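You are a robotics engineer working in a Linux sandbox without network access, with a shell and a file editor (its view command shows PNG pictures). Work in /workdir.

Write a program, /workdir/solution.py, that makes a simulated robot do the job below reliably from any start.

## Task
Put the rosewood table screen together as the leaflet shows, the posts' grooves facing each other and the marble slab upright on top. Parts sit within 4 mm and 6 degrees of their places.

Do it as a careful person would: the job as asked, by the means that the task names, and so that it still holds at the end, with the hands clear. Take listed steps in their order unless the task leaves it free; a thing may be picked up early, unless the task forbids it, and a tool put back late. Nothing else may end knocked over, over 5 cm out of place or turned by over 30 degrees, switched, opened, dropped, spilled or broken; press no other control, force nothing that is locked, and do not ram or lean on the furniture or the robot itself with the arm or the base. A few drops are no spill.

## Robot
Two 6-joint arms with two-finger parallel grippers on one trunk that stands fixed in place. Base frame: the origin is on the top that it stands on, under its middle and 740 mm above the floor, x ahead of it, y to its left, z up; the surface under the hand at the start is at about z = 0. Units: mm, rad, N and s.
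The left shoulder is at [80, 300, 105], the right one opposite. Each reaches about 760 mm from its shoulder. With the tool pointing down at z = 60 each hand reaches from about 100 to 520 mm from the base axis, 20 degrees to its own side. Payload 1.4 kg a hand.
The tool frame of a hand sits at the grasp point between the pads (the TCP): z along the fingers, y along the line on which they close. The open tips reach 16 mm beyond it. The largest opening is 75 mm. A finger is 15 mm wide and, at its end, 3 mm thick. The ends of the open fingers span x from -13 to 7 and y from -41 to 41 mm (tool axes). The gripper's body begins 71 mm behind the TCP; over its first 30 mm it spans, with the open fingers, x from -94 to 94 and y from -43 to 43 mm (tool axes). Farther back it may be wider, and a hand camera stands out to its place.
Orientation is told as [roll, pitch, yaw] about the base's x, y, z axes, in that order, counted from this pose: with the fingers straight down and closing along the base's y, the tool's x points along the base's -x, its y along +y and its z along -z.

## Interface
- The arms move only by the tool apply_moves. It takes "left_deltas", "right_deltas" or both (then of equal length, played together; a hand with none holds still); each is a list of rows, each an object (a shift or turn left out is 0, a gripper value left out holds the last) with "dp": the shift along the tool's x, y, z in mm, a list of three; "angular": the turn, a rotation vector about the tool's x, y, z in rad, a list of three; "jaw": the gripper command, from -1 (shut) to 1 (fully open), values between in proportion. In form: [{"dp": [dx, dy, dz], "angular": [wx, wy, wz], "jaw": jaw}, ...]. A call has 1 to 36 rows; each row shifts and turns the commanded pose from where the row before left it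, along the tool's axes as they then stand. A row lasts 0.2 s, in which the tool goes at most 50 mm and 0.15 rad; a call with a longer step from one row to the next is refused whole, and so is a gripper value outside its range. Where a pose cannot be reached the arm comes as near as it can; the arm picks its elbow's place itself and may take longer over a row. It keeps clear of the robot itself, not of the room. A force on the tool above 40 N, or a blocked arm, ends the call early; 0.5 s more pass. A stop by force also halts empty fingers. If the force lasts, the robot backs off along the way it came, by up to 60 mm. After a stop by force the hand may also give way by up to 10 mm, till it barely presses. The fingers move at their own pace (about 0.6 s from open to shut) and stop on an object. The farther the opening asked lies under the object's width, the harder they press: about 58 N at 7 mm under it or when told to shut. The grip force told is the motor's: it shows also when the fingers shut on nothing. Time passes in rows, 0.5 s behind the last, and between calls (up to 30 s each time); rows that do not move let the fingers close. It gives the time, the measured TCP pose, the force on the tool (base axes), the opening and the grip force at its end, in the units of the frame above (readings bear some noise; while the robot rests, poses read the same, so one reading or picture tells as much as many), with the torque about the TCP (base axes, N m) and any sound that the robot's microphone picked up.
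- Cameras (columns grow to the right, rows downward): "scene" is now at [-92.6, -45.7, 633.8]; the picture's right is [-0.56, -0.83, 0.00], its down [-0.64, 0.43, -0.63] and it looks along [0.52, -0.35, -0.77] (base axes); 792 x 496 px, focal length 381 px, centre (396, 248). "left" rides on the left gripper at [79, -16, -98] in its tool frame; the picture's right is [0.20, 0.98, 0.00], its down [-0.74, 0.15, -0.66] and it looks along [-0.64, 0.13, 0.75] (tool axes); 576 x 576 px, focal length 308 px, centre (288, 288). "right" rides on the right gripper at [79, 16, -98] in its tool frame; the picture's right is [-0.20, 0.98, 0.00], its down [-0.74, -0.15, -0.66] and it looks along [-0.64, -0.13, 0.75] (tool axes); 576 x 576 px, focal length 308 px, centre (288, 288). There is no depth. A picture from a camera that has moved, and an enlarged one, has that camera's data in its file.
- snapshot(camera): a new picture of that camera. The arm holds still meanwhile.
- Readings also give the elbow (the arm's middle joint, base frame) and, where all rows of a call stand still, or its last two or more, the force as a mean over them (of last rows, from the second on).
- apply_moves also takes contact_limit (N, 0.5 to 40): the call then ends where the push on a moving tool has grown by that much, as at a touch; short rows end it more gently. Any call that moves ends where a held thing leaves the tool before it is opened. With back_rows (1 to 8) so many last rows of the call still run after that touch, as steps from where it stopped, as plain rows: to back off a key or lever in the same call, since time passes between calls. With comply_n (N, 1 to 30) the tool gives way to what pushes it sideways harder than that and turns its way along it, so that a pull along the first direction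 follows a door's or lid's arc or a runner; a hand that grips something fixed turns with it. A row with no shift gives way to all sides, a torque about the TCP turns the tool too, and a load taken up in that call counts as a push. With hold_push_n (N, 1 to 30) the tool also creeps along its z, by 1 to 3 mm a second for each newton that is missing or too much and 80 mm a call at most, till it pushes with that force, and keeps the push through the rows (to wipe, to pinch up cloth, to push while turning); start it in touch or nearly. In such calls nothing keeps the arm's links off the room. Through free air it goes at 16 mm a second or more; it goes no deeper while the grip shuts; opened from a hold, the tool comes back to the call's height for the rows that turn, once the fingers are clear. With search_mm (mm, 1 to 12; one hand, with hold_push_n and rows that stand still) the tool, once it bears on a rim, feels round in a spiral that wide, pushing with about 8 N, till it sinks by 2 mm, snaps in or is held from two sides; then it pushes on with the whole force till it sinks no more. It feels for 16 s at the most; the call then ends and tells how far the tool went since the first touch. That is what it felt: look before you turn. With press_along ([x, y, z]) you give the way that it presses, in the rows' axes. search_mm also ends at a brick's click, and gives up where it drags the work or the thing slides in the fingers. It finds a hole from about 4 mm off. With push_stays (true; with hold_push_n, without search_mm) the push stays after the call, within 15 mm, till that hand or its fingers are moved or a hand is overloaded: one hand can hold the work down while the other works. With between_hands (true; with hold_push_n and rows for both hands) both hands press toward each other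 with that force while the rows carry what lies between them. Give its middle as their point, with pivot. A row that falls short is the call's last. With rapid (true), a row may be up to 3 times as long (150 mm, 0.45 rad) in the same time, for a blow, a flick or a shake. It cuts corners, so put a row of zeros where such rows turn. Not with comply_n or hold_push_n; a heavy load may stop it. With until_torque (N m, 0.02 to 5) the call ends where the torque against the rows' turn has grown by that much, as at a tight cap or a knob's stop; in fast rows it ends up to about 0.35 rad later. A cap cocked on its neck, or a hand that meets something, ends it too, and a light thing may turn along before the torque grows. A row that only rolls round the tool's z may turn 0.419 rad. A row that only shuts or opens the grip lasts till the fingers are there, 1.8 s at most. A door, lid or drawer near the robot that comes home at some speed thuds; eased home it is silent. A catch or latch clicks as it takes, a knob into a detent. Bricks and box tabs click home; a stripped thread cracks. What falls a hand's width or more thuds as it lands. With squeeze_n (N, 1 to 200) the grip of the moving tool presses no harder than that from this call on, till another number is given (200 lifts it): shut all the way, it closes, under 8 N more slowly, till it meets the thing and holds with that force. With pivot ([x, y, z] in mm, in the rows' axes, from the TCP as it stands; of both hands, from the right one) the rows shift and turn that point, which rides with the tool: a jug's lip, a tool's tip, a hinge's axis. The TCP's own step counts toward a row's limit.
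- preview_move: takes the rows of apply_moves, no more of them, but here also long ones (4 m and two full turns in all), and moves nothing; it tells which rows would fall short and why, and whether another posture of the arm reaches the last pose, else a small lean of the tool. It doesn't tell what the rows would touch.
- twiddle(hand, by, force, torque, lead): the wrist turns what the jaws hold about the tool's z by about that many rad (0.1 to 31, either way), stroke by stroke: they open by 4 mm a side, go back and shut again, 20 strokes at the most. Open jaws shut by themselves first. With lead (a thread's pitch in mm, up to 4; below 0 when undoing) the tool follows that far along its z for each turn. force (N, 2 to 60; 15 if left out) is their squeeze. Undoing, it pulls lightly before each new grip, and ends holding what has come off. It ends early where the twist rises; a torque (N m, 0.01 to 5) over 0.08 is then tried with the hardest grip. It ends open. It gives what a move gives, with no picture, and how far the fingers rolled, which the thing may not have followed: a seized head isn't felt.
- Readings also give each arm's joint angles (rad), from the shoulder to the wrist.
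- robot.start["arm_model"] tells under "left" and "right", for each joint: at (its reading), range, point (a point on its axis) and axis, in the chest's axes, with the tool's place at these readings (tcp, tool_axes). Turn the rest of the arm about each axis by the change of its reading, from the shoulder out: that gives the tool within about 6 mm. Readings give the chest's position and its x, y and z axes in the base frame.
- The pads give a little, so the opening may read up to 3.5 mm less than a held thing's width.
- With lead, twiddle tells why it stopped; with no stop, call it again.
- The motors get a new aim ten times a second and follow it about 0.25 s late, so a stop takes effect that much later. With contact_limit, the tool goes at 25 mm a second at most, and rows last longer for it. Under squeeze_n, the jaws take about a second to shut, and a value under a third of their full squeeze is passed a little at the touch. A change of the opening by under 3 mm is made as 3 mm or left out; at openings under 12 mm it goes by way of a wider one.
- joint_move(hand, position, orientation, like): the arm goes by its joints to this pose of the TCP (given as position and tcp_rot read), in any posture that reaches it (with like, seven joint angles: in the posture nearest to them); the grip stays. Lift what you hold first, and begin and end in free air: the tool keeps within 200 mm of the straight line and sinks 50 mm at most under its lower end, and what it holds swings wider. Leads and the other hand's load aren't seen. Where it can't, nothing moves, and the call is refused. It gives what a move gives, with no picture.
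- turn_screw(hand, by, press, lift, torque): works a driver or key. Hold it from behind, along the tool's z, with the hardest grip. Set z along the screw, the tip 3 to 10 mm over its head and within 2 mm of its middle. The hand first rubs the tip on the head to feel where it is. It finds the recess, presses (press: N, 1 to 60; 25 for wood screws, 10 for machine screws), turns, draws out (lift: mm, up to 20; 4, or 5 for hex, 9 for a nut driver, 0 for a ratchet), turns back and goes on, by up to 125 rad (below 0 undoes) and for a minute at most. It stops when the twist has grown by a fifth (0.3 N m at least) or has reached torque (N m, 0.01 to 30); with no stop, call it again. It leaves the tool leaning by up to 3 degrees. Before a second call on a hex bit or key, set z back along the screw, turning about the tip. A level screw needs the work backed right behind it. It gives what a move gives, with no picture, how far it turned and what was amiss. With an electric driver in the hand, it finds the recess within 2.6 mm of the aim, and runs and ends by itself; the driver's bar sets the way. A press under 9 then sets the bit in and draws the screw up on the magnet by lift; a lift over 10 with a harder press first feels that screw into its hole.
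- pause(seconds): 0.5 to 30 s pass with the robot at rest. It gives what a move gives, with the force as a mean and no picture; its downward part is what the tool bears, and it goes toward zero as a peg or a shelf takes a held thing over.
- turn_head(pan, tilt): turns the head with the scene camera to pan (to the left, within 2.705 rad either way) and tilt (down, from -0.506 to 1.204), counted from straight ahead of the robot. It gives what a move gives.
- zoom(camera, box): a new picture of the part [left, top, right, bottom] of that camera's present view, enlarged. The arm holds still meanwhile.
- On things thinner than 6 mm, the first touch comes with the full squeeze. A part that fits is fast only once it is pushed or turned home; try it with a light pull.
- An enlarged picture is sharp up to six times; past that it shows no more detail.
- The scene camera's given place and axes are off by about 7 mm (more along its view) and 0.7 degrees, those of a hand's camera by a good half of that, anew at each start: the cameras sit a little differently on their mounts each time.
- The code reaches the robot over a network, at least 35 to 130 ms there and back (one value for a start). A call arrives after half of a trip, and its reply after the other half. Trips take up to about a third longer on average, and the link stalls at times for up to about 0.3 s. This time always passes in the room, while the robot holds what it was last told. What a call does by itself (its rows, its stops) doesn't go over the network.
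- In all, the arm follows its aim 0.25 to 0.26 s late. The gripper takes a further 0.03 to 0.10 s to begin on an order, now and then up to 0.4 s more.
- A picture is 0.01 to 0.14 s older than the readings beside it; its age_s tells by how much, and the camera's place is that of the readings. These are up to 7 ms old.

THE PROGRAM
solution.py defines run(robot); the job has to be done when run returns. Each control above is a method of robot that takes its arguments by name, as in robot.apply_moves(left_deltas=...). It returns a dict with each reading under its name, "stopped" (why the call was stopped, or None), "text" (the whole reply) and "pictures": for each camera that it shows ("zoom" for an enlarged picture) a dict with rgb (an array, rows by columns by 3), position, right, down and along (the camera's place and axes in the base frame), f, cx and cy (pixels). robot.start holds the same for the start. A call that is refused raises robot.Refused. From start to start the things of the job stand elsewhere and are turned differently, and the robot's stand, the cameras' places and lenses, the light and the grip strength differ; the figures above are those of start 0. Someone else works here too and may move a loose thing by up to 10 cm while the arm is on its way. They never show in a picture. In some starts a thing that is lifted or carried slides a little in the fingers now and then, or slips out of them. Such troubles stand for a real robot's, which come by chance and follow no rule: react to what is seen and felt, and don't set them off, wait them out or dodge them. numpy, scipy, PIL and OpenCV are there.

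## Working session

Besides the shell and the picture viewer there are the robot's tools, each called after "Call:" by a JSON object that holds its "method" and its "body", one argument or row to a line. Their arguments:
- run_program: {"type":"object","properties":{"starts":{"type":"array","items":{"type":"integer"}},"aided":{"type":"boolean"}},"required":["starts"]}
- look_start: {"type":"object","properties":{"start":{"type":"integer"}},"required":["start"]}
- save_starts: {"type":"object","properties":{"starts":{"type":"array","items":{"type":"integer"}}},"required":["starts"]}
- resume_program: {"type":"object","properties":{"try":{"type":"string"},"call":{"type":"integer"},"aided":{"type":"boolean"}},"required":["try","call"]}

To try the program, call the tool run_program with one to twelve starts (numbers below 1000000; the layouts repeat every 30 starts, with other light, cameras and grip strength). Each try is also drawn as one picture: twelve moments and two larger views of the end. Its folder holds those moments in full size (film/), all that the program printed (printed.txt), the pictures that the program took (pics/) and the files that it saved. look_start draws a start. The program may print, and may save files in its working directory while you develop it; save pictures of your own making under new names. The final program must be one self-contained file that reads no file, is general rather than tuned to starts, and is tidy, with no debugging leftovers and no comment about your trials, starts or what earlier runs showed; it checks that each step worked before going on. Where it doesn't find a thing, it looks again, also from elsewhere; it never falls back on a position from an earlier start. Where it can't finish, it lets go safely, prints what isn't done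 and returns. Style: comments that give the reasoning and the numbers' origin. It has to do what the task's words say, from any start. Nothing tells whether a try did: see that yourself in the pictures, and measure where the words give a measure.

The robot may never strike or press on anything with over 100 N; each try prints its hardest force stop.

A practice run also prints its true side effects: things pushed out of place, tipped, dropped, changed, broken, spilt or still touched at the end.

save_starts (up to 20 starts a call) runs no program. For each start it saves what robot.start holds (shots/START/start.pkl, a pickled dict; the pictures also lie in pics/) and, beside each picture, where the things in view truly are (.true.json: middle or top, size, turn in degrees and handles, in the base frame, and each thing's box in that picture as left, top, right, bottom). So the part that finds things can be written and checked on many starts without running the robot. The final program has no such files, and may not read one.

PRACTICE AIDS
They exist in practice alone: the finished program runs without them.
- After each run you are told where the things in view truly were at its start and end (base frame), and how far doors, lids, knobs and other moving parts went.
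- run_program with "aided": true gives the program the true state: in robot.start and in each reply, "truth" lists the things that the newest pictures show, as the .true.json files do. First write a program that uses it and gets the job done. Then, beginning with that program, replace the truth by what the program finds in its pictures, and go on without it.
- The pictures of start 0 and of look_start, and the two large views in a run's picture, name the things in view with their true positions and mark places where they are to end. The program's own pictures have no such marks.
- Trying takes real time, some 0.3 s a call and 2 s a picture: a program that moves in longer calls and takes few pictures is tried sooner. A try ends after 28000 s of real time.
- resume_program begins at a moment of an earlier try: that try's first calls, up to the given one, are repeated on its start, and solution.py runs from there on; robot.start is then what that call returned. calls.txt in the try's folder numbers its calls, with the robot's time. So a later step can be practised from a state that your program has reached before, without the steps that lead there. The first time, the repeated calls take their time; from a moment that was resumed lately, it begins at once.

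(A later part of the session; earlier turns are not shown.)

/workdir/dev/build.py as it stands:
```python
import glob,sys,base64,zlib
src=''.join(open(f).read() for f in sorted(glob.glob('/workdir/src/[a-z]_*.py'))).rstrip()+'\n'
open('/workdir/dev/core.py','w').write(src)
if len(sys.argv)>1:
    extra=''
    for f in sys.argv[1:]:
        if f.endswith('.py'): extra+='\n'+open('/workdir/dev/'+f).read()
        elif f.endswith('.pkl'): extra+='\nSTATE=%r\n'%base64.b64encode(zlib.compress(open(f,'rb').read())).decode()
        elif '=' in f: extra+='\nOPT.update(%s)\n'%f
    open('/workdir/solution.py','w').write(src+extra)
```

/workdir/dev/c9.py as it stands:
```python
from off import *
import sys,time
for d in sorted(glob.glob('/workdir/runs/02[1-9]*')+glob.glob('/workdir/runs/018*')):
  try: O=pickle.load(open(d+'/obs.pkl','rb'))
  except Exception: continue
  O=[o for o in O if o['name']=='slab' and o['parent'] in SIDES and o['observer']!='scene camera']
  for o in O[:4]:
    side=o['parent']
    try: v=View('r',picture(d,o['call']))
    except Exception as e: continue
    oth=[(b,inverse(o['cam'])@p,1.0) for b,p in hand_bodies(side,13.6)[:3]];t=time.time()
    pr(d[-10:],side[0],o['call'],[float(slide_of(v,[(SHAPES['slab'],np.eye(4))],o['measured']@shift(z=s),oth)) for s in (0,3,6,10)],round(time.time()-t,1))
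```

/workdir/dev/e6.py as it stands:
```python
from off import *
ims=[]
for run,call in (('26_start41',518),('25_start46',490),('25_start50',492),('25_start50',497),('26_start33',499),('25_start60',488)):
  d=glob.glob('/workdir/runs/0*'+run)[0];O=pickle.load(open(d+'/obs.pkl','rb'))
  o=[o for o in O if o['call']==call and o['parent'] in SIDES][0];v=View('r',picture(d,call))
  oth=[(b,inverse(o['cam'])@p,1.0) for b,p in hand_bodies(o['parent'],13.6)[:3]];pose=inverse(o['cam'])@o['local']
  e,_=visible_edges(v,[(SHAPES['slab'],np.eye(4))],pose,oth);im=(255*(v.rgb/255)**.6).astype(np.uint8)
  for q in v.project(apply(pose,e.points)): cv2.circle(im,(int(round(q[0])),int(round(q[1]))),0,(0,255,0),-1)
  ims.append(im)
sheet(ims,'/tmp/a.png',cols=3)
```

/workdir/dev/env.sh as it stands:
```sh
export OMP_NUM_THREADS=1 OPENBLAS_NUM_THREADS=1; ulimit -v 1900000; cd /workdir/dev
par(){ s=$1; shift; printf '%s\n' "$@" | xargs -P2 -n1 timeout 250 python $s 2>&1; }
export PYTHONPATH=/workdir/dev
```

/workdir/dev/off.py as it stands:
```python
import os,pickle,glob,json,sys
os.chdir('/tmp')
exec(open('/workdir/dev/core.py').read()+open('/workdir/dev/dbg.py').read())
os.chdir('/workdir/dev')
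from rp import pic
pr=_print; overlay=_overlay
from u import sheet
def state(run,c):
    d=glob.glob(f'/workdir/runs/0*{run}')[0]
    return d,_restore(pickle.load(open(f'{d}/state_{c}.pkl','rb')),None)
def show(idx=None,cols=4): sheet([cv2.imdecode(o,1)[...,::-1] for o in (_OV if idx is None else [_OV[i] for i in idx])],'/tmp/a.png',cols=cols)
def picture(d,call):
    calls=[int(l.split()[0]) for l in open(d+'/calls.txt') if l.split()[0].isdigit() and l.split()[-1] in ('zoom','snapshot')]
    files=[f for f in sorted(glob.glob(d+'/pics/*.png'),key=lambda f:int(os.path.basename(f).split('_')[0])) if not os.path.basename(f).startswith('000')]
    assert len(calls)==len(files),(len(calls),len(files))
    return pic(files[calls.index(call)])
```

View /tmp/a.png

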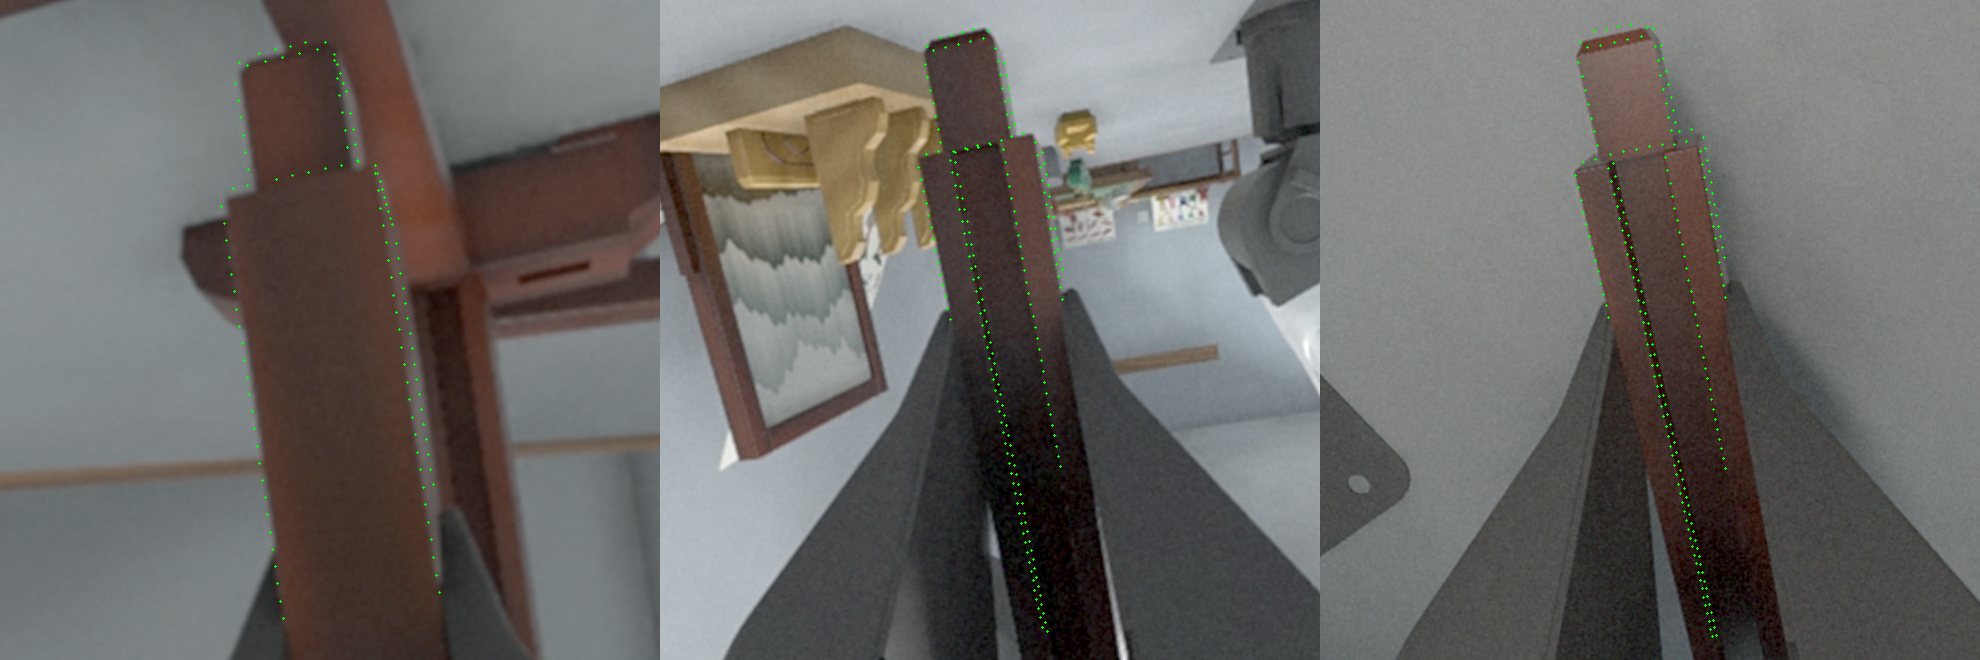

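```bash
cd /workdir/dev; sed -i 's|^export PYTHONPATH=/workdir/dev$|export PYTHONPATH=/workdir/dev:$PYTHONPATH|' env.sh; . ./env.sh; grep -c "under 8 degrees" ../src/a_geometry.py; python build.py; python c9.py 2>&1 | tail -20 | awk '{print $1,$3,$4,$5,$6,$7}' | paste - - - -; python e6.py
```

```text
1
25_start46 485 [0.0, 0.0, 0.0, 0.0]	25_start46 490 [0.0, 0.0, 9.0, 13.0]	25_start46 492 [0.0, 0.0, 0.0, 13.0]	25_start46 496 [0.0, 0.0, 0.0, 0.0]
25_start50 492 [0.0, 3.0, 6.0, 10.0]	25_start50 497 [14.0, 17.0, 20.0, 0.0]	25_start50 499 [14.0, 17.0, 20.0, 0.0]	25_start50 506 [11.0, 14.0, 17.0, 21.0]
25_start60 482 [0.0, 3.0, 6.0, 10.0]	25_start60 488 [0.0, 3.0, 6.0, 10.0]	25_start60 490 [0.0, 3.0, 6.0, 10.0]	25_start60 496 [0.0, 3.0, 6.0, 10.0]
26_start33 494 [0.0, 3.0, 6.0, 10.0]	26_start33 499 [0.0, 3.0, 6.0, 10.0]	26_start33 501 [0.0, 3.0, 6.0, 10.0]	26_start33 505 [0.0, 3.0, 6.0, 10.0]
26_start41 513 [0.0, 0.0, 0.0, 0.0]	26_start41 518 [0.0, 0.0, 0.0, 0.0]	26_start41 520 [0.0, 0.0, 0.0, 0.0]	26_start41 528 [0.0, 0.0, 0.0, 0.0]
```

View /tmp/a.png

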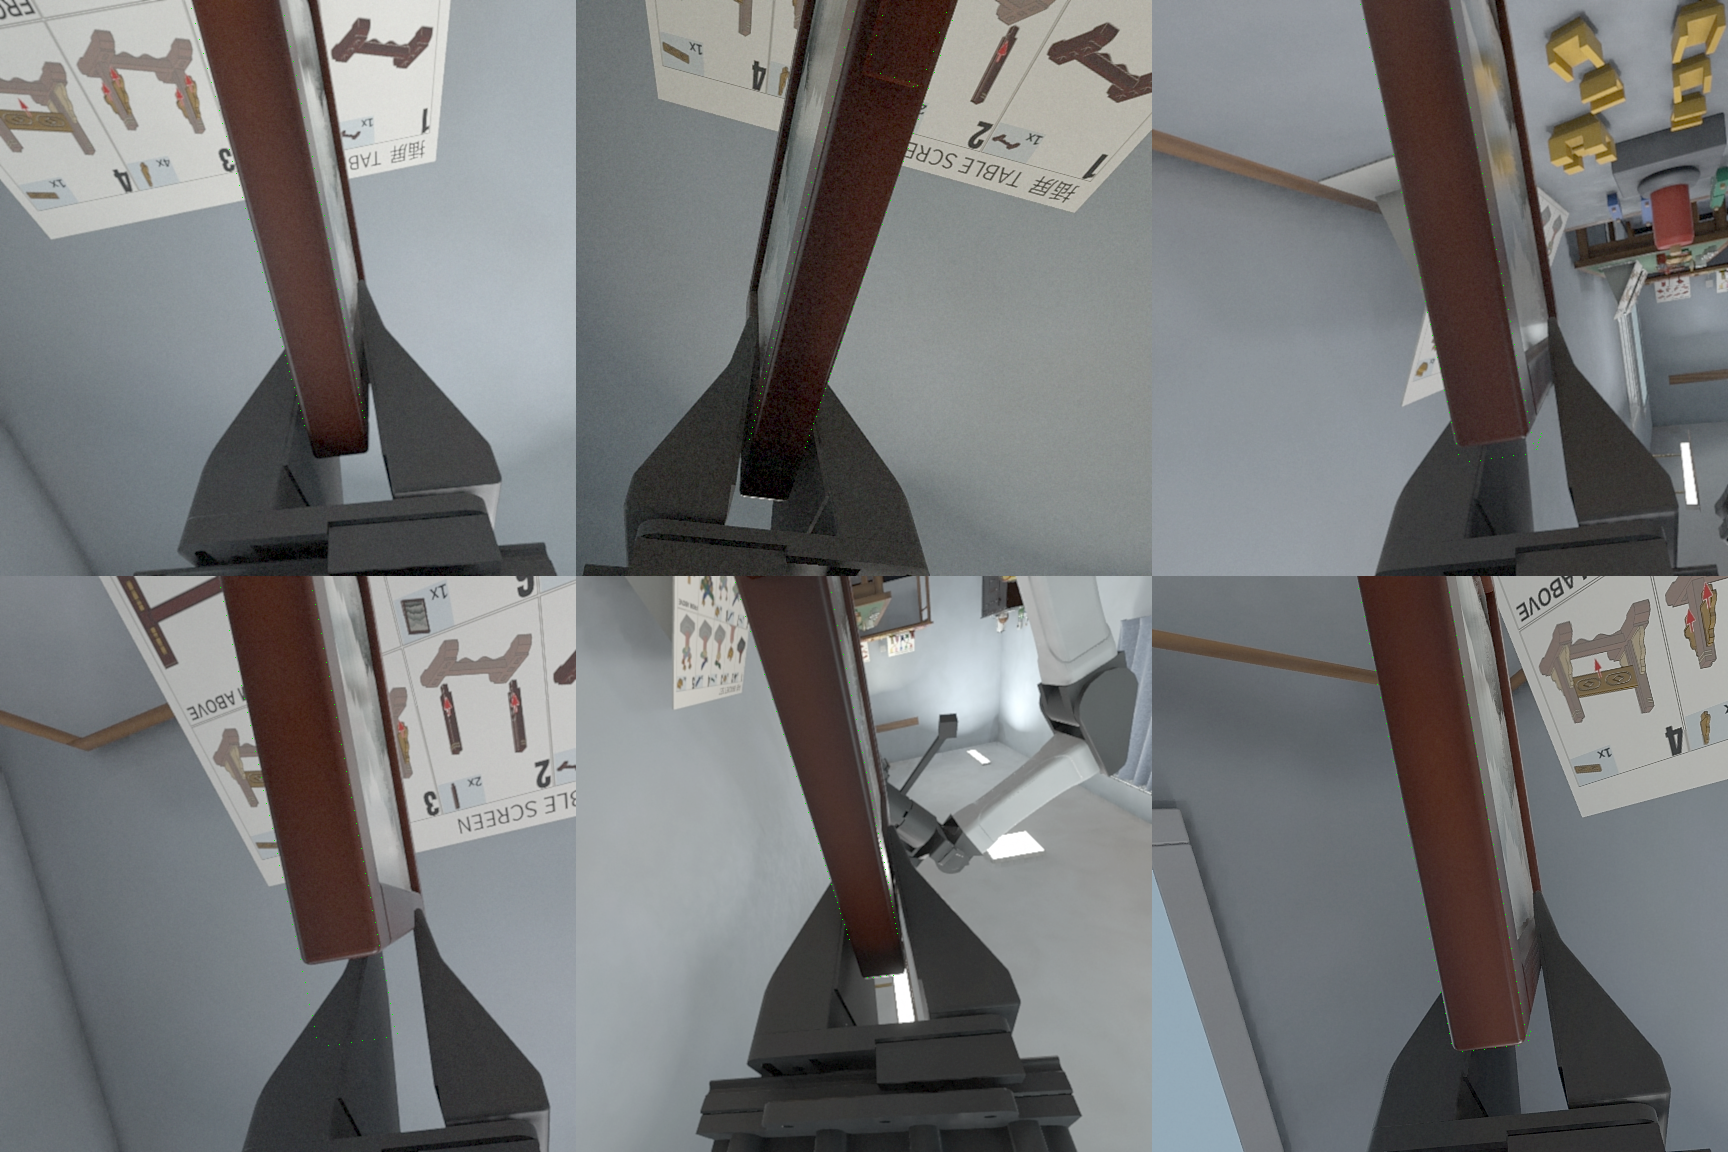

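```bash
cd /workdir/dev; . ./env.sh; sed -i 's/@shift(z=s),oth))/@shift(z=s),[]))/' c9.py; python c9.py 2>&1 | awk '{print $1,$3,$4,$5,$6,$7}' | paste - - - -
```

```text
023_start7 567 [0.0, 3.0, 6.0, 10.0]	023_start7 573 [0.0, 3.0, 6.0, 10.0]	023_start7 575 [0.0, 2.0, 5.0, 9.0]	023_start7 581 [0.0, 3.0, 6.0, 10.0]
25_start35 511 [0.0, 3.0, 6.0, 10.0]	25_start35 517 [0.0, 3.0, 6.0, 10.0]	25_start35 519 [0.0, 3.0, 6.0, 10.0]	25_start35 524 [0.0, 3.0, 6.0, 10.0]
25_start43 412 [0.0, 2.0, 5.0, 9.0]	25_start43 417 [0.0, 2.0, 5.0, 9.0]	25_start43 419 [0.0, 2.0, 5.0, 9.0]	25_start43 425 [0.0, 2.0, 5.0, 9.0]
25_start46 485 [2.0, 5.0, 8.0, 12.0]	25_start46 490 [2.0, 5.0, 8.0, 12.0]	25_start46 492 [2.0, 5.0, 8.0, 12.0]	25_start46 496 [2.0, 5.0, 8.0, 12.0]
25_start50 492 [0.0, 3.0, 6.0, 10.0]	25_start50 497 [14.0, 17.0, 20.0, 0.0]	25_start50 499 [14.0, 17.0, 20.0, 0.0]	25_start50 506 [11.0, 14.0, 17.0, 21.0]
25_start60 482 [0.0, 3.0, 6.0, 10.0]	25_start60 488 [0.0, 3.0, 6.0, 10.0]	25_start60 490 [0.0, 3.0, 6.0, 10.0]	25_start60 496 [0.0, 3.0, 6.0, 10.0]
26_start33 494 [0.0, 3.0, 6.0, 10.0]	26_start33 499 [0.0, 3.0, 6.0, 10.0]	26_start33 501 [0.0, 3.0, 6.0, 10.0]	26_start33 505 [0.0, 3.0, 6.0, 10.0]
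26_start41 513 [0.0, 3.0, 6.0, 10.0]	26_start41 518 [0.0, 3.0, 6.0, 10.0]	26_start41 520 [0.0, 3.0, 6.0, 10.0]	26_start41 528 [0.0, 3.0, 6.0, 10.0]
```

```bash
cd /workdir; wc src/*.py; ls dev runs | head -120; cat dev/env.sh
```

```text
   226   1273   9719 src/a_geometry.py
   119    761   5600 src/b_parts.py
   128    927   6608 src/c_body.py
   185   1150   9474 src/d_belief.py
   337   2493  18668 src/e_vision.py
    99    817   5262 src/f_grasps.py
   551   3958  32156 src/g_plan.py
   164    938   8021 src/h_arm.py
   285   1778  15881 src/i_eyes.py
   484   2739  24149 src/j_job.py
  2578  16834 135538 total
dev:
b1.py
b2.py
build.py
c1.py
c10.py
c2.py
c3.py
c4.py
c5.py
c6.py
c7.py
c8.py
c9.py
cmp.py
core.py
d1.py
d2.py
dbg.py
dbgx.py
e1.py
e2.py
e3.py
e4.py
e5.py
e6.py
ed.py
env.sh
f1.py
f2.py
f3.py
f4.py
hold.pkl
k0.py
kin0.py
lay.py
lg
m0.py
m1.py
o1.py
o2.py
off.py
ov.py
pl.py
rp.py
rubs.py
so.py
src_bak1
src_bak2
src_bak3
src_bak4
src_bak5
src_bak6
st.py
sweep8.pkl
t1.py
t10.py
t11.py
t12.py
t13.py
t14.py
t15.py
t16.py
t2.py
t3.py
t4.py
t5.out
t5.py
t6.py
t7.py
t8.py
t9.py
u.py
v0.py
x1.py
x_fric.py
x_stiff.py

runs:
002_start1
004_start3
005_start3
006_start3
007_start8
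008_start3
009_start11
009_start3
010_start20
011_start20
012_start20
013_start24
014_start13
014_start24
014_start5
015_start20
016_start20
017_start20
018_start20
019_start1
019_start4
019_start8
019_start9
020_start1
020_start20
020_start8
020_start9
021_start8
022_start12
022_start15
022_start2
022_start6
023_start12
023_start15
023_start32
023_start36
023_start7
024_start12
025_start35
025_start43
025_start46
export OMP_NUM_THREADS=1 OPENBLAS_NUM_THREADS=1; ulimit -v 1900000; cd /workdir/dev
par(){ s=$1; shift; printf '%s\n' "$@" | xargs -P2 -n1 timeout 250 python $s 2>&1; }
export PYTHONPATH=/workdir/dev:$PYTHONPATH
```

```bash
cd /workdir; cat src/e_vision.py
```

```text
# ---------------------------------------------------------------------------------------------
# Seeing: fitting edge models to pictures, and searching pictures by colour
# ---------------------------------------------------------------------------------------------

Edges = namedtuple('Edges', 'points ways weights siblings air')
Fit = namedtuple('Fit', 'pose information support shown edges')
MODEL_ERROR = 0.2      # mm by which one edge of a model may be off, all along it
HALO = 0.2             # mm by which blur and rounded corners widen or narrow a whole outline
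PIXEL_ERROR = 0.4      # scatter of a single sample of an edge


def camera_pose(picture):
    axes = np.array([picture['right'], picture['down'], picture['along']], float).T
    return make_pose(Rotation.from_matrix(axes).as_matrix(), picture['position'])


class View:
    """One picture, taken by the camera that is this node of the belief.

    A whole picture is mostly grey table and wall; an enlarged one is told what grey looks like.
    """

    def __init__(self, camera, picture, grey=None):
        self.camera, self.rgb = camera, picture['rgb'].astype(np.float32)
        self.grey = np.maximum(np.median(self.rgb[::4, ::4], (0, 1)), 1) if grey is None else grey
        self.focal = picture['f']
        self.middle = np.array([picture['cx'], picture['cy']]) - 0.5    # pixel centres are whole
        self.size = np.array(self.rgb.shape[1::-1])
        red, green, blue = np.moveaxis(self.rgb, 2, 0)
        # Rosewood in glare is as bright as the table, so colour differences count as edges too.
        channels = np.dstack([(red + green + blue) / 3, 1.2 * (red - green), 0.8 * (green - blue)])
        self.channels = cv2.GaussianBlur(channels, (0, 0), 0.8)

    def project(self, points):
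        """Pixels of points given in the camera's frame."""
        return self.middle + self.focal * points[..., :2] / np.maximum(points[..., 2:], 1.0)

    def covers(self, points, border=4):
        pixels = self.project(points)
        return ((pixels > border) & (pixels < self.size - 1 - border)).all(-1) & (points[..., 2] > 20)

    def normals(self, pose, edges):
        """Pixels of the edge samples, the edges' unit normals there, and pixels per mm."""
        points = apply(pose, edges.points)
        pixels = self.project(points)
        along = unit(self.project(apply(pose, edges.points + 0.2 * edges.ways)) - pixels)
        return pixels, along[:, ::-1] * [-1, 1], self.focal / np.maximum(points[:, 2], 1.0)

    def motion(self, pose, points):
        """Sideways motion of the points, in mm as the camera sees it, for each twist of the pose."""
        seen = apply(pose, points)
        across = (np.eye(3)[:2] - (seen[:, :2] / seen[:, 2:])[..., None] * np.eye(3)[2]) @ pose[:3, :3]
        return np.concatenate([across, np.cross(points[:, None], across)], 2)

    def nearest_edges(self, pixels, normals, reach):
        """The clearest edge within about `reach` pixels along each normal: pixel, clarity 0..1."""
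        offsets = np.arange(-np.ceil(2.5 * reach + 1), np.ceil(2.5 * reach + 1) + 0.1, 0.5)
        profile = 0
        for beside in (-2.0, 0.0, 2.0):
            line = (pixels + beside * normals[:, ::-1] * [-1, 1])[:, None]
            line = (line + offsets[:, None] * normals[:, None]).astype(np.float32)
            profile = profile + cv2.remap(self.channels, line, None, cv2.INTER_LINEAR,
                                          borderMode=cv2.BORDER_REPLICATE) / 3
        slope = np.linalg.norm(profile[:, 4:] - profile[:, :-4], axis=2) / 2
        before, at, after, offsets = slope[:, :-2], slope[:, 1:-1], slope[:, 2:], offsets[3:-3]
        peaks = np.where((at > after) & (at >= before), at, 0)
        best = np.arange(len(at)), (np.sqrt(peaks) * np.exp(-0.5 * (offsets / reach) ** 2)).argmax(1)
        bend = np.minimum(before[best] - 2 * at[best] + after[best], -1e-6)
        offset = offsets[best[1]] + np.clip(0.25 * (before[best] - after[best]) / bend, -0.25, 0.25)
        # A slope of 2.5 grey levels a pixel stands well out of the cameras' grain.
        return pixels + offset[:, None] * normals, peaks[best] ** 2 / (peaks[best] ** 2 + 2.5 ** 2)

    def edge_maps(self, factor, border):
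        """Soft maps of the edges in eight directions, shrunk by a factor and given a border."""
        small = cv2.resize(self.channels, None, fx=factor, fy=factor, interpolation=cv2.INTER_AREA)
        small = cv2.GaussianBlur(small, (0, 0), 0.9)
        across, down = cv2.Sobel(small, -1, 1, 0) / 8, cv2.Sobel(small, -1, 0, 1) / 8
        slopes = [np.linalg.norm(across * np.cos(a) + down * np.sin(a), axis=2)
                  for a in np.arange(8, dtype=np.float32) * np.float32(np.pi / 8)]
        return [np.pad(np.tanh(np.maximum(slopes[k] - 0.5 * slopes[k - 4], 0) / 3), border)
                for k in range(8)]

    def colour(self, name):
        """How much each pixel looks like a material, from its ratios to the picture's grey."""
        logs = np.log((cv2.GaussianBlur(self.rgb, (0, 0), 0.8) / self.grey + 0.08) / 1.08)
        red, yellow = logs[..., 0] - logs[..., 1], logs[..., :2].mean(2) - logs[..., 2]

        def ramp(value, low, high):
            return np.clip((value - low) / (high - low), 0, 1)

        # The grey table stays within 0.05 of 0; rosewood has red >= 0.1 even in glare and less
        # yellow than red; the pale woods have about twice as much yellow as red.
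        if name == 'rosewood':
            return ramp(red, 0.03, 0.11) * ramp(1.3 * red - yellow, -0.08, 0.0)
        if name == 'boxwood':
            return ramp(yellow, 0.12, 0.25) * ramp(yellow - 1.4 * red, 0.0, 0.08)
        return ramp(logs.mean(2) + 2 * np.clip(yellow, 0, 0.15), 0.0, 1.1) * ramp(-yellow, -0.3, -0.2)    # paper


def visible_edges(view, members, pose, others):
    """The edge samples that should show, and the share of the model's own that this is.

    `members` are shapes with their poses in one rigid frame, whose pose before the camera is
    `pose`; `others` are bodies with their poses before the camera, and a margin for each.
    """
    parts, total = [], 0
    for shape, place in members:
        shown, air = shape.seen_from(inverse(pose @ place)[:3, 3])
        total += shown.sum()
        seen = apply(pose @ place, shape.points)
        shown &= view.covers(seen)
        seen -= 0.5 * unit(seen)
        mates = [(body, pose @ at, 0.0) for body, at in members if at is not place]
        for body, at, margin in mates + others:
            back = inverse(at)
            shown[shown] = ~body.hides(back[:3, 3], apply(back, seen[shown]), margin)
        parts.append((apply(place, shape.points[shown]), shape.ways[shown] @ place[:3, :3].T,
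                      np.where(air[shown], 1.0, 0.5), shape.siblings[shown], air[shown]))
    edges = Edges(*map(np.concatenate, zip(*parts)))
    return edges, len(edges.points) / max(total, 1)


def likely_poses(view, edges, pose, cov, count=3):
    """Poses, among those that the covariance allows, whose edges lie on edges of the picture.

    Mostly the model is just shifted in the picture, so every shift is tried; the changes of its
    look are covered by random draws.
    """
    edges = Edges(*(field[::len(edges.points) // 130 + 1] for field in edges))
    motion = view.motion(pose, edges.points)
    common = motion.mean(0)
    scale = np.median(view.normals(pose, edges)[2])
    shifts = common @ cov @ common.T + 0.5 * np.eye(2)
    warp = np.sqrt(np.einsum('nik,kl,nil->', motion - common, cov, motion - common) / len(motion))
    factor = min(1.0, 1.6 / scale, 22 / (scale * np.sqrt(np.trace(shifts))))
    reach = int(2.8 * np.sqrt(shifts.diagonal().max()) * scale * factor) + 1
    maps = view.edge_maps(factor, reach)
    steps = np.arange(-reach, reach + 1) / (scale * factor)
    steps = np.dstack(np.meshgrid(steps, steps))
    unlikely = 0.006 * np.einsum('yxi,ij,yxj->yx', steps, np.linalg.inv(shifts), steps)
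    follow = cov @ common.T @ np.linalg.inv(shifts)    # the likeliest twist for a shift
    random = np.random.default_rng(0)
    draws = random.multivariate_normal(np.zeros(6), 1.5 * cov, int(np.clip(10 * warp ** 2, 1, 90)))
    draws[0] = 0
    found = []
    for draw in draws - draws @ (follow @ common).T:
        pixels, normals, _ = view.normals(pose @ twist(draw), edges)
        bins = np.round(np.arctan2(normals[:, 1], normals[:, 0]) / (np.pi / 8)).astype(int) % 8
        score = np.zeros(unlikely.shape, np.float32)
        for (x, y), k, weight in zip(((pixels + 0.5) * factor).astype(int), bins, edges.weights):
            patch = maps[k][y:y + 2 * reach + 1, x:x + 2 * reach + 1]
            if x >= 0 and y >= 0 and patch.shape == score.shape:
                score += patch if weight == 1 else weight * patch
        score = score / edges.weights.sum() - unlikely
        for _ in range(2):
            y, x = np.unravel_index(score.argmax(), score.shape)
            found.append((score[y, x], motion @ draw + steps[y, x]))
            score[max(y - 2, 0):y + 3, max(x - 2, 0):x + 3] = -1
    chosen = []
    for _, moved in sorted(found, key=lambda item: -item[0]):
        if len(chosen) < count and all(np.linalg.norm(moved - other, axis=1).mean() > 1.5 for other in chosen):
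            chosen.append(moved)
    rates = motion.reshape(-1, 6)
    solve = np.linalg.solve(np.eye(6) + cov @ rates.T @ rates / 10, cov @ rates.T / 10)
    return [pose @ twist(solve @ moved.ravel()) for moved in chosen]


def refine(view, edges, pose, expected, cov, reaches):
    """Pull the model onto the nearest edges, which are sought within ever fewer mm.

    The halo is fitted as a seventh unknown, or a thin part's width would pass for its distance.
    """
    prior, halo = np.linalg.inv(np.pad(cov, (0, 1)) + np.diag([0] * 6 + [HALO ** 2])), 0.0
    for reach in reaches:
        pixels, normals, scale = view.normals(pose, edges)
        reach = max(reach * np.median(scale), 0.9)
        targets, clarity = view.nearest_edges(pixels, normals, reach)
        # The samples of one edge share its model error, so together they count as two.
        variance = (PIXEL_ERROR / scale) ** 2 + MODEL_ERROR ** 2 * np.maximum(edges.siblings / 2, 1)
        for _ in range(3):
            miss = ((targets - view.project(apply(pose, edges.points))) * normals).sum(1) - halo * edges.air * scale
            agree = edges.weights * clarity / (1 + (miss / reach) ** 2) ** 2
            rates = np.c_[np.einsum('ni,nik->nk', normals, view.motion(pose, edges.points)), edges.air]
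            weighted = rates.T * (agree / variance)
            information = weighted @ rates
            pull = weighted @ (miss / scale) + prior @ np.r_[untwist(inverse(pose) @ expected), -halo]
            step = np.linalg.solve(information + prior, pull)
            pose, halo = pose @ twist(step[:6]), halo + step[6]
    information -= np.outer(information[6], information[6]) / (information + prior)[6, 6]
    return pose, information[:6, :6], agree.sum() / edges.weights.sum()


def fit_model(view, members, expected, cov, others):
    """Fit the members, as one rigid body, near their expected pose; None if too little shows."""
    cov = cov + spread(0.05, 0.02)
    edges, _ = visible_edges(view, members, expected, others)
    if len(edges.points) < 20:
        return None
    motion = view.motion(expected, edges.points)
    doubt = np.sqrt(np.einsum('nik,kl,nil->', motion, cov, motion) / len(motion))
    starts = [expected] + (likely_poses(view, edges, expected, cov) if doubt > 0.8 else [])

    def merit(result):
        off = untwist(inverse(expected) @ result[0])
        return result[2] - 0.003 * off @ np.linalg.solve(cov, off)

    pose = max((refine(view, edges, start, expected, cov, (min(doubt, 1.6), 1.0, 0.6))
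                for start in starts), key=merit)[0]
    edges, shown = visible_edges(view, members, pose, others)
    if len(edges.points) < 20:
        return None
    return Fit(*refine(view, edges, pose, expected, cov, (0.6, 0.45, 0.4)), shown, edges)


def agreement(view, pose, edges, reach=0.6):
    """How clearly the picture has an edge within about so many mm of each sample, from 0 to 1."""
    pixels, normals, scale = view.normals(pose, edges)
    reach = max(reach * np.median(scale), 0.9)
    targets, clarity = view.nearest_edges(pixels, normals, reach)
    return clarity / (1 + (((targets - pixels) * normals).sum(1) / reach) ** 2) ** 2


def slide_of(view, members, pose, others):
    """How far a tall thing has slid down along its long edges, which leaves only its ends to tell."""
    def evidence(slide):
        slid = pose @ shift(z=-slide)
        edges, _ = visible_edges(view, members, slid, others)
        ends = Edges(*(field[np.abs(edges.ways[:, 1]) > 0.9] for field in edges))
        return (agreement(view, slid, ends, 1.2) - 0.3).sum() if len(ends.points) else 0.0

    found = {slide: evidence(slide) for slide in np.arange(0, 24.0)}
    slide = max(found, key=found.get)
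    return slide if slide > 1 and found[slide] > max(found[0] + 1.5, 0.8) else 0.0


def outdoes(view, fit, other):
    """Whether a fit explains the picture clearly better than another of the same model.

    Short of a great gain, only the edges that the two put in different places have a say: along
    the line of sight a pose can stray by several millimetres and gain 0.1 on all the rest.
    """
    pixels, normals, scale = view.normals(fit.pose, fit.edges)
    apart = np.abs(((view.normals(other.pose, fit.edges)[0] - pixels) * normals).sum(1)) > 0.8 * scale
    gains = agreement(view, fit.pose, fit.edges) - agreement(view, other.pose, fit.edges) - 0.1
    gain = (fit.edges.weights * gains)[apart].sum()
    return fit.support > other.support + (0.0 if gain > 2.5 else 0.16)


def probes(kind, rest):
    """Points that have the thing's colour, and pairs of points of which at least one has not."""
    random = np.random.default_rng(0)
    if kind == 'leaflet':
        # The blank margin of its face, and the air beside it.
        face = turn(X, -np.arctan2(*LEAFLET_TOP))
        height = np.hypot(*LEAFLET_TOP)
        rim = [(x, 0, z, 0, 0, sign) for x in np.linspace(-190, 190, 9) for z, sign in ((0, -1), (height, 1))]
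        rim += [(210 * sign, 0, z, sign, 0, 0) for z in np.linspace(20, height - 20, 9) for sign in (-1, 1)]
        rim = random.permutation(np.array(rim))
        outside = apply(face, rim[:, :3] + 10 * rim[:, 3:])
        return apply(face, rim[:, :3] - 8 * rim[:, 3:]), outside, outside
    shape = SHAPES[kind]
    corners = apply(rest, shape.corners)
    cloud = random.uniform(corners.min(0) - [12, 12, 0], corners.max(0) + [12, 12, 0], (6000, 3))
    own = apply(inverse(rest), cloud)
    inside = cloud[shape.holds(own, -2.5)][:36]
    skin = apply(rest, shape.skin)
    away = np.linalg.norm(cloud[:1500, None, :2] - skin[::3, :2], axis=2).min(1)
    ring = cloud[:1500][(away > 7) & (away < 11)] * [1, 1, 0]
    # As many at the ends as along the sides, or the table's wooden rim would pass for a post.
    bearings = np.arctan2(*(ring[:, :2] / np.abs(ring[:, :2]).max(0)).T)
    ring = ring[np.cos(bearings - np.arange(36)[:, None] * 137.5 * DEG).argmax(1)]
    # Seen at a slant the thing covers the table behind it, but not the air above that spot.
    return inside, ring, ring + [0, 0, corners[:, 2].max()]


def silhouettes(view, eye, bodies, grow):
    """Mask of the pixels that these bodies (with poses in the base frame) cover."""
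    mask = np.zeros(view.rgb.shape[:2], np.uint8)
    for body, pose in bodies:
        for solid in body.solids:
            seen = apply(inverse(eye) @ pose, solid)
            if (seen[:, 2] > 20).sum() >= 3:
                outline = cv2.convexHull(view.project(seen[seen[:, 2] > 20]).astype(np.int32))
                cv2.fillConvexPoly(mask, outline, 1)
                cv2.polylines(mask, [outline], True, 1, 2 * grow + 1)
    return mask > 0


def colour_match(view, shape, pose, others):
    """How well a thing's colour fills its outline and ends there: 1 at best, 0 by chance.

    The poses of the thing and of the other bodies are in the camera's frame.
    """
    looks, free = view.colour(shape.colour), ~silhouettes(view, np.eye(4), others, 2)
    own, wider = (silhouettes(view, np.eye(4), [(shape, pose)], int(grow * view.focal / pose[2, 3])) for grow in (0, 6))
    inside, beside = looks[own & free], looks[wider & ~own & free]
    return (inside.sum() + 1) / (inside.size + 1) - beside.sum() / (beside.size + 1)


def lookup(view, eye, image, points, default):
    """The image's values at points of the base frame; the default outside the picture."""
    seen = apply(inverse(eye), points)
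    x, y = np.moveaxis(np.clip(view.project(seen) + 0.5, 0, view.size - 1).astype(int), -1, 0)
    return np.where(view.covers(seen, 0), image[y, x], default)


def search(view, eye, covered, kind, rest):
    """Places on the table where the colours fit the thing lying as `rest`: (score, pose), best first.

    Pixels that are `covered` by something known count neither for nor against it.
    """
    unknown = 0.3
    looks = np.where(covered, unknown, view.colour(SHAPES[kind].colour))
    inside, low, high = probes(kind, rest)
    # Cell and angle are such that a probe moves by less than its distance from the outline.
    cell = {'leaflet': 10, 'holder': 6}.get(kind, 4)
    yaws = np.arange(0, 2 * np.pi, 1.4 * cell / SHAPES[kind].radius)
    spots = np.mgrid[-50:680:cell, -690:690:cell, 0:1].reshape(3, -1).T.astype(float)
    anchor = inside[np.linalg.norm(inside[:, :2], axis=1).argmin()] * [1, 1, 0]
    spots = spots[lookup(view, eye, looks, spots + [0, 0, inside[:, 2].min() + 4], 0) > 0.45]
    spots, turns = spots.repeat(len(yaws), 0), np.tile(np.arange(len(yaws)), len(spots))
    turned = [apply(turn(Z, yaws), points - anchor) for points in (inside, low, high)]
    for count, keep in ((4, 30000), (12, 3000), (36, 300)):
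        on, near, above = (lookup(view, eye, looks, spots[:, None] + points[turns, :count], unknown)
                           for points in turned)
        score = on.mean(1) - np.minimum(near, above).mean(1)
        best = np.argsort(-score)[:keep]
        spots, turns, score = spots[best], turns[best], score[best]
    found = []
    for spot, k, value in zip(spots, turns, score):
        pose = shift(*spot) @ turn(Z, yaws[k]) @ shift(*-anchor) @ rest
        centre = pose[:3] @ [*SHAPES[kind].centre, 1]
        if all(np.linalg.norm(centre - other) > 0.35 * SHAPES[kind].radius for _, _, other in found):
            found.append((value, pose, centre))
    return [(value, pose) for value, pose, _ in found]
```

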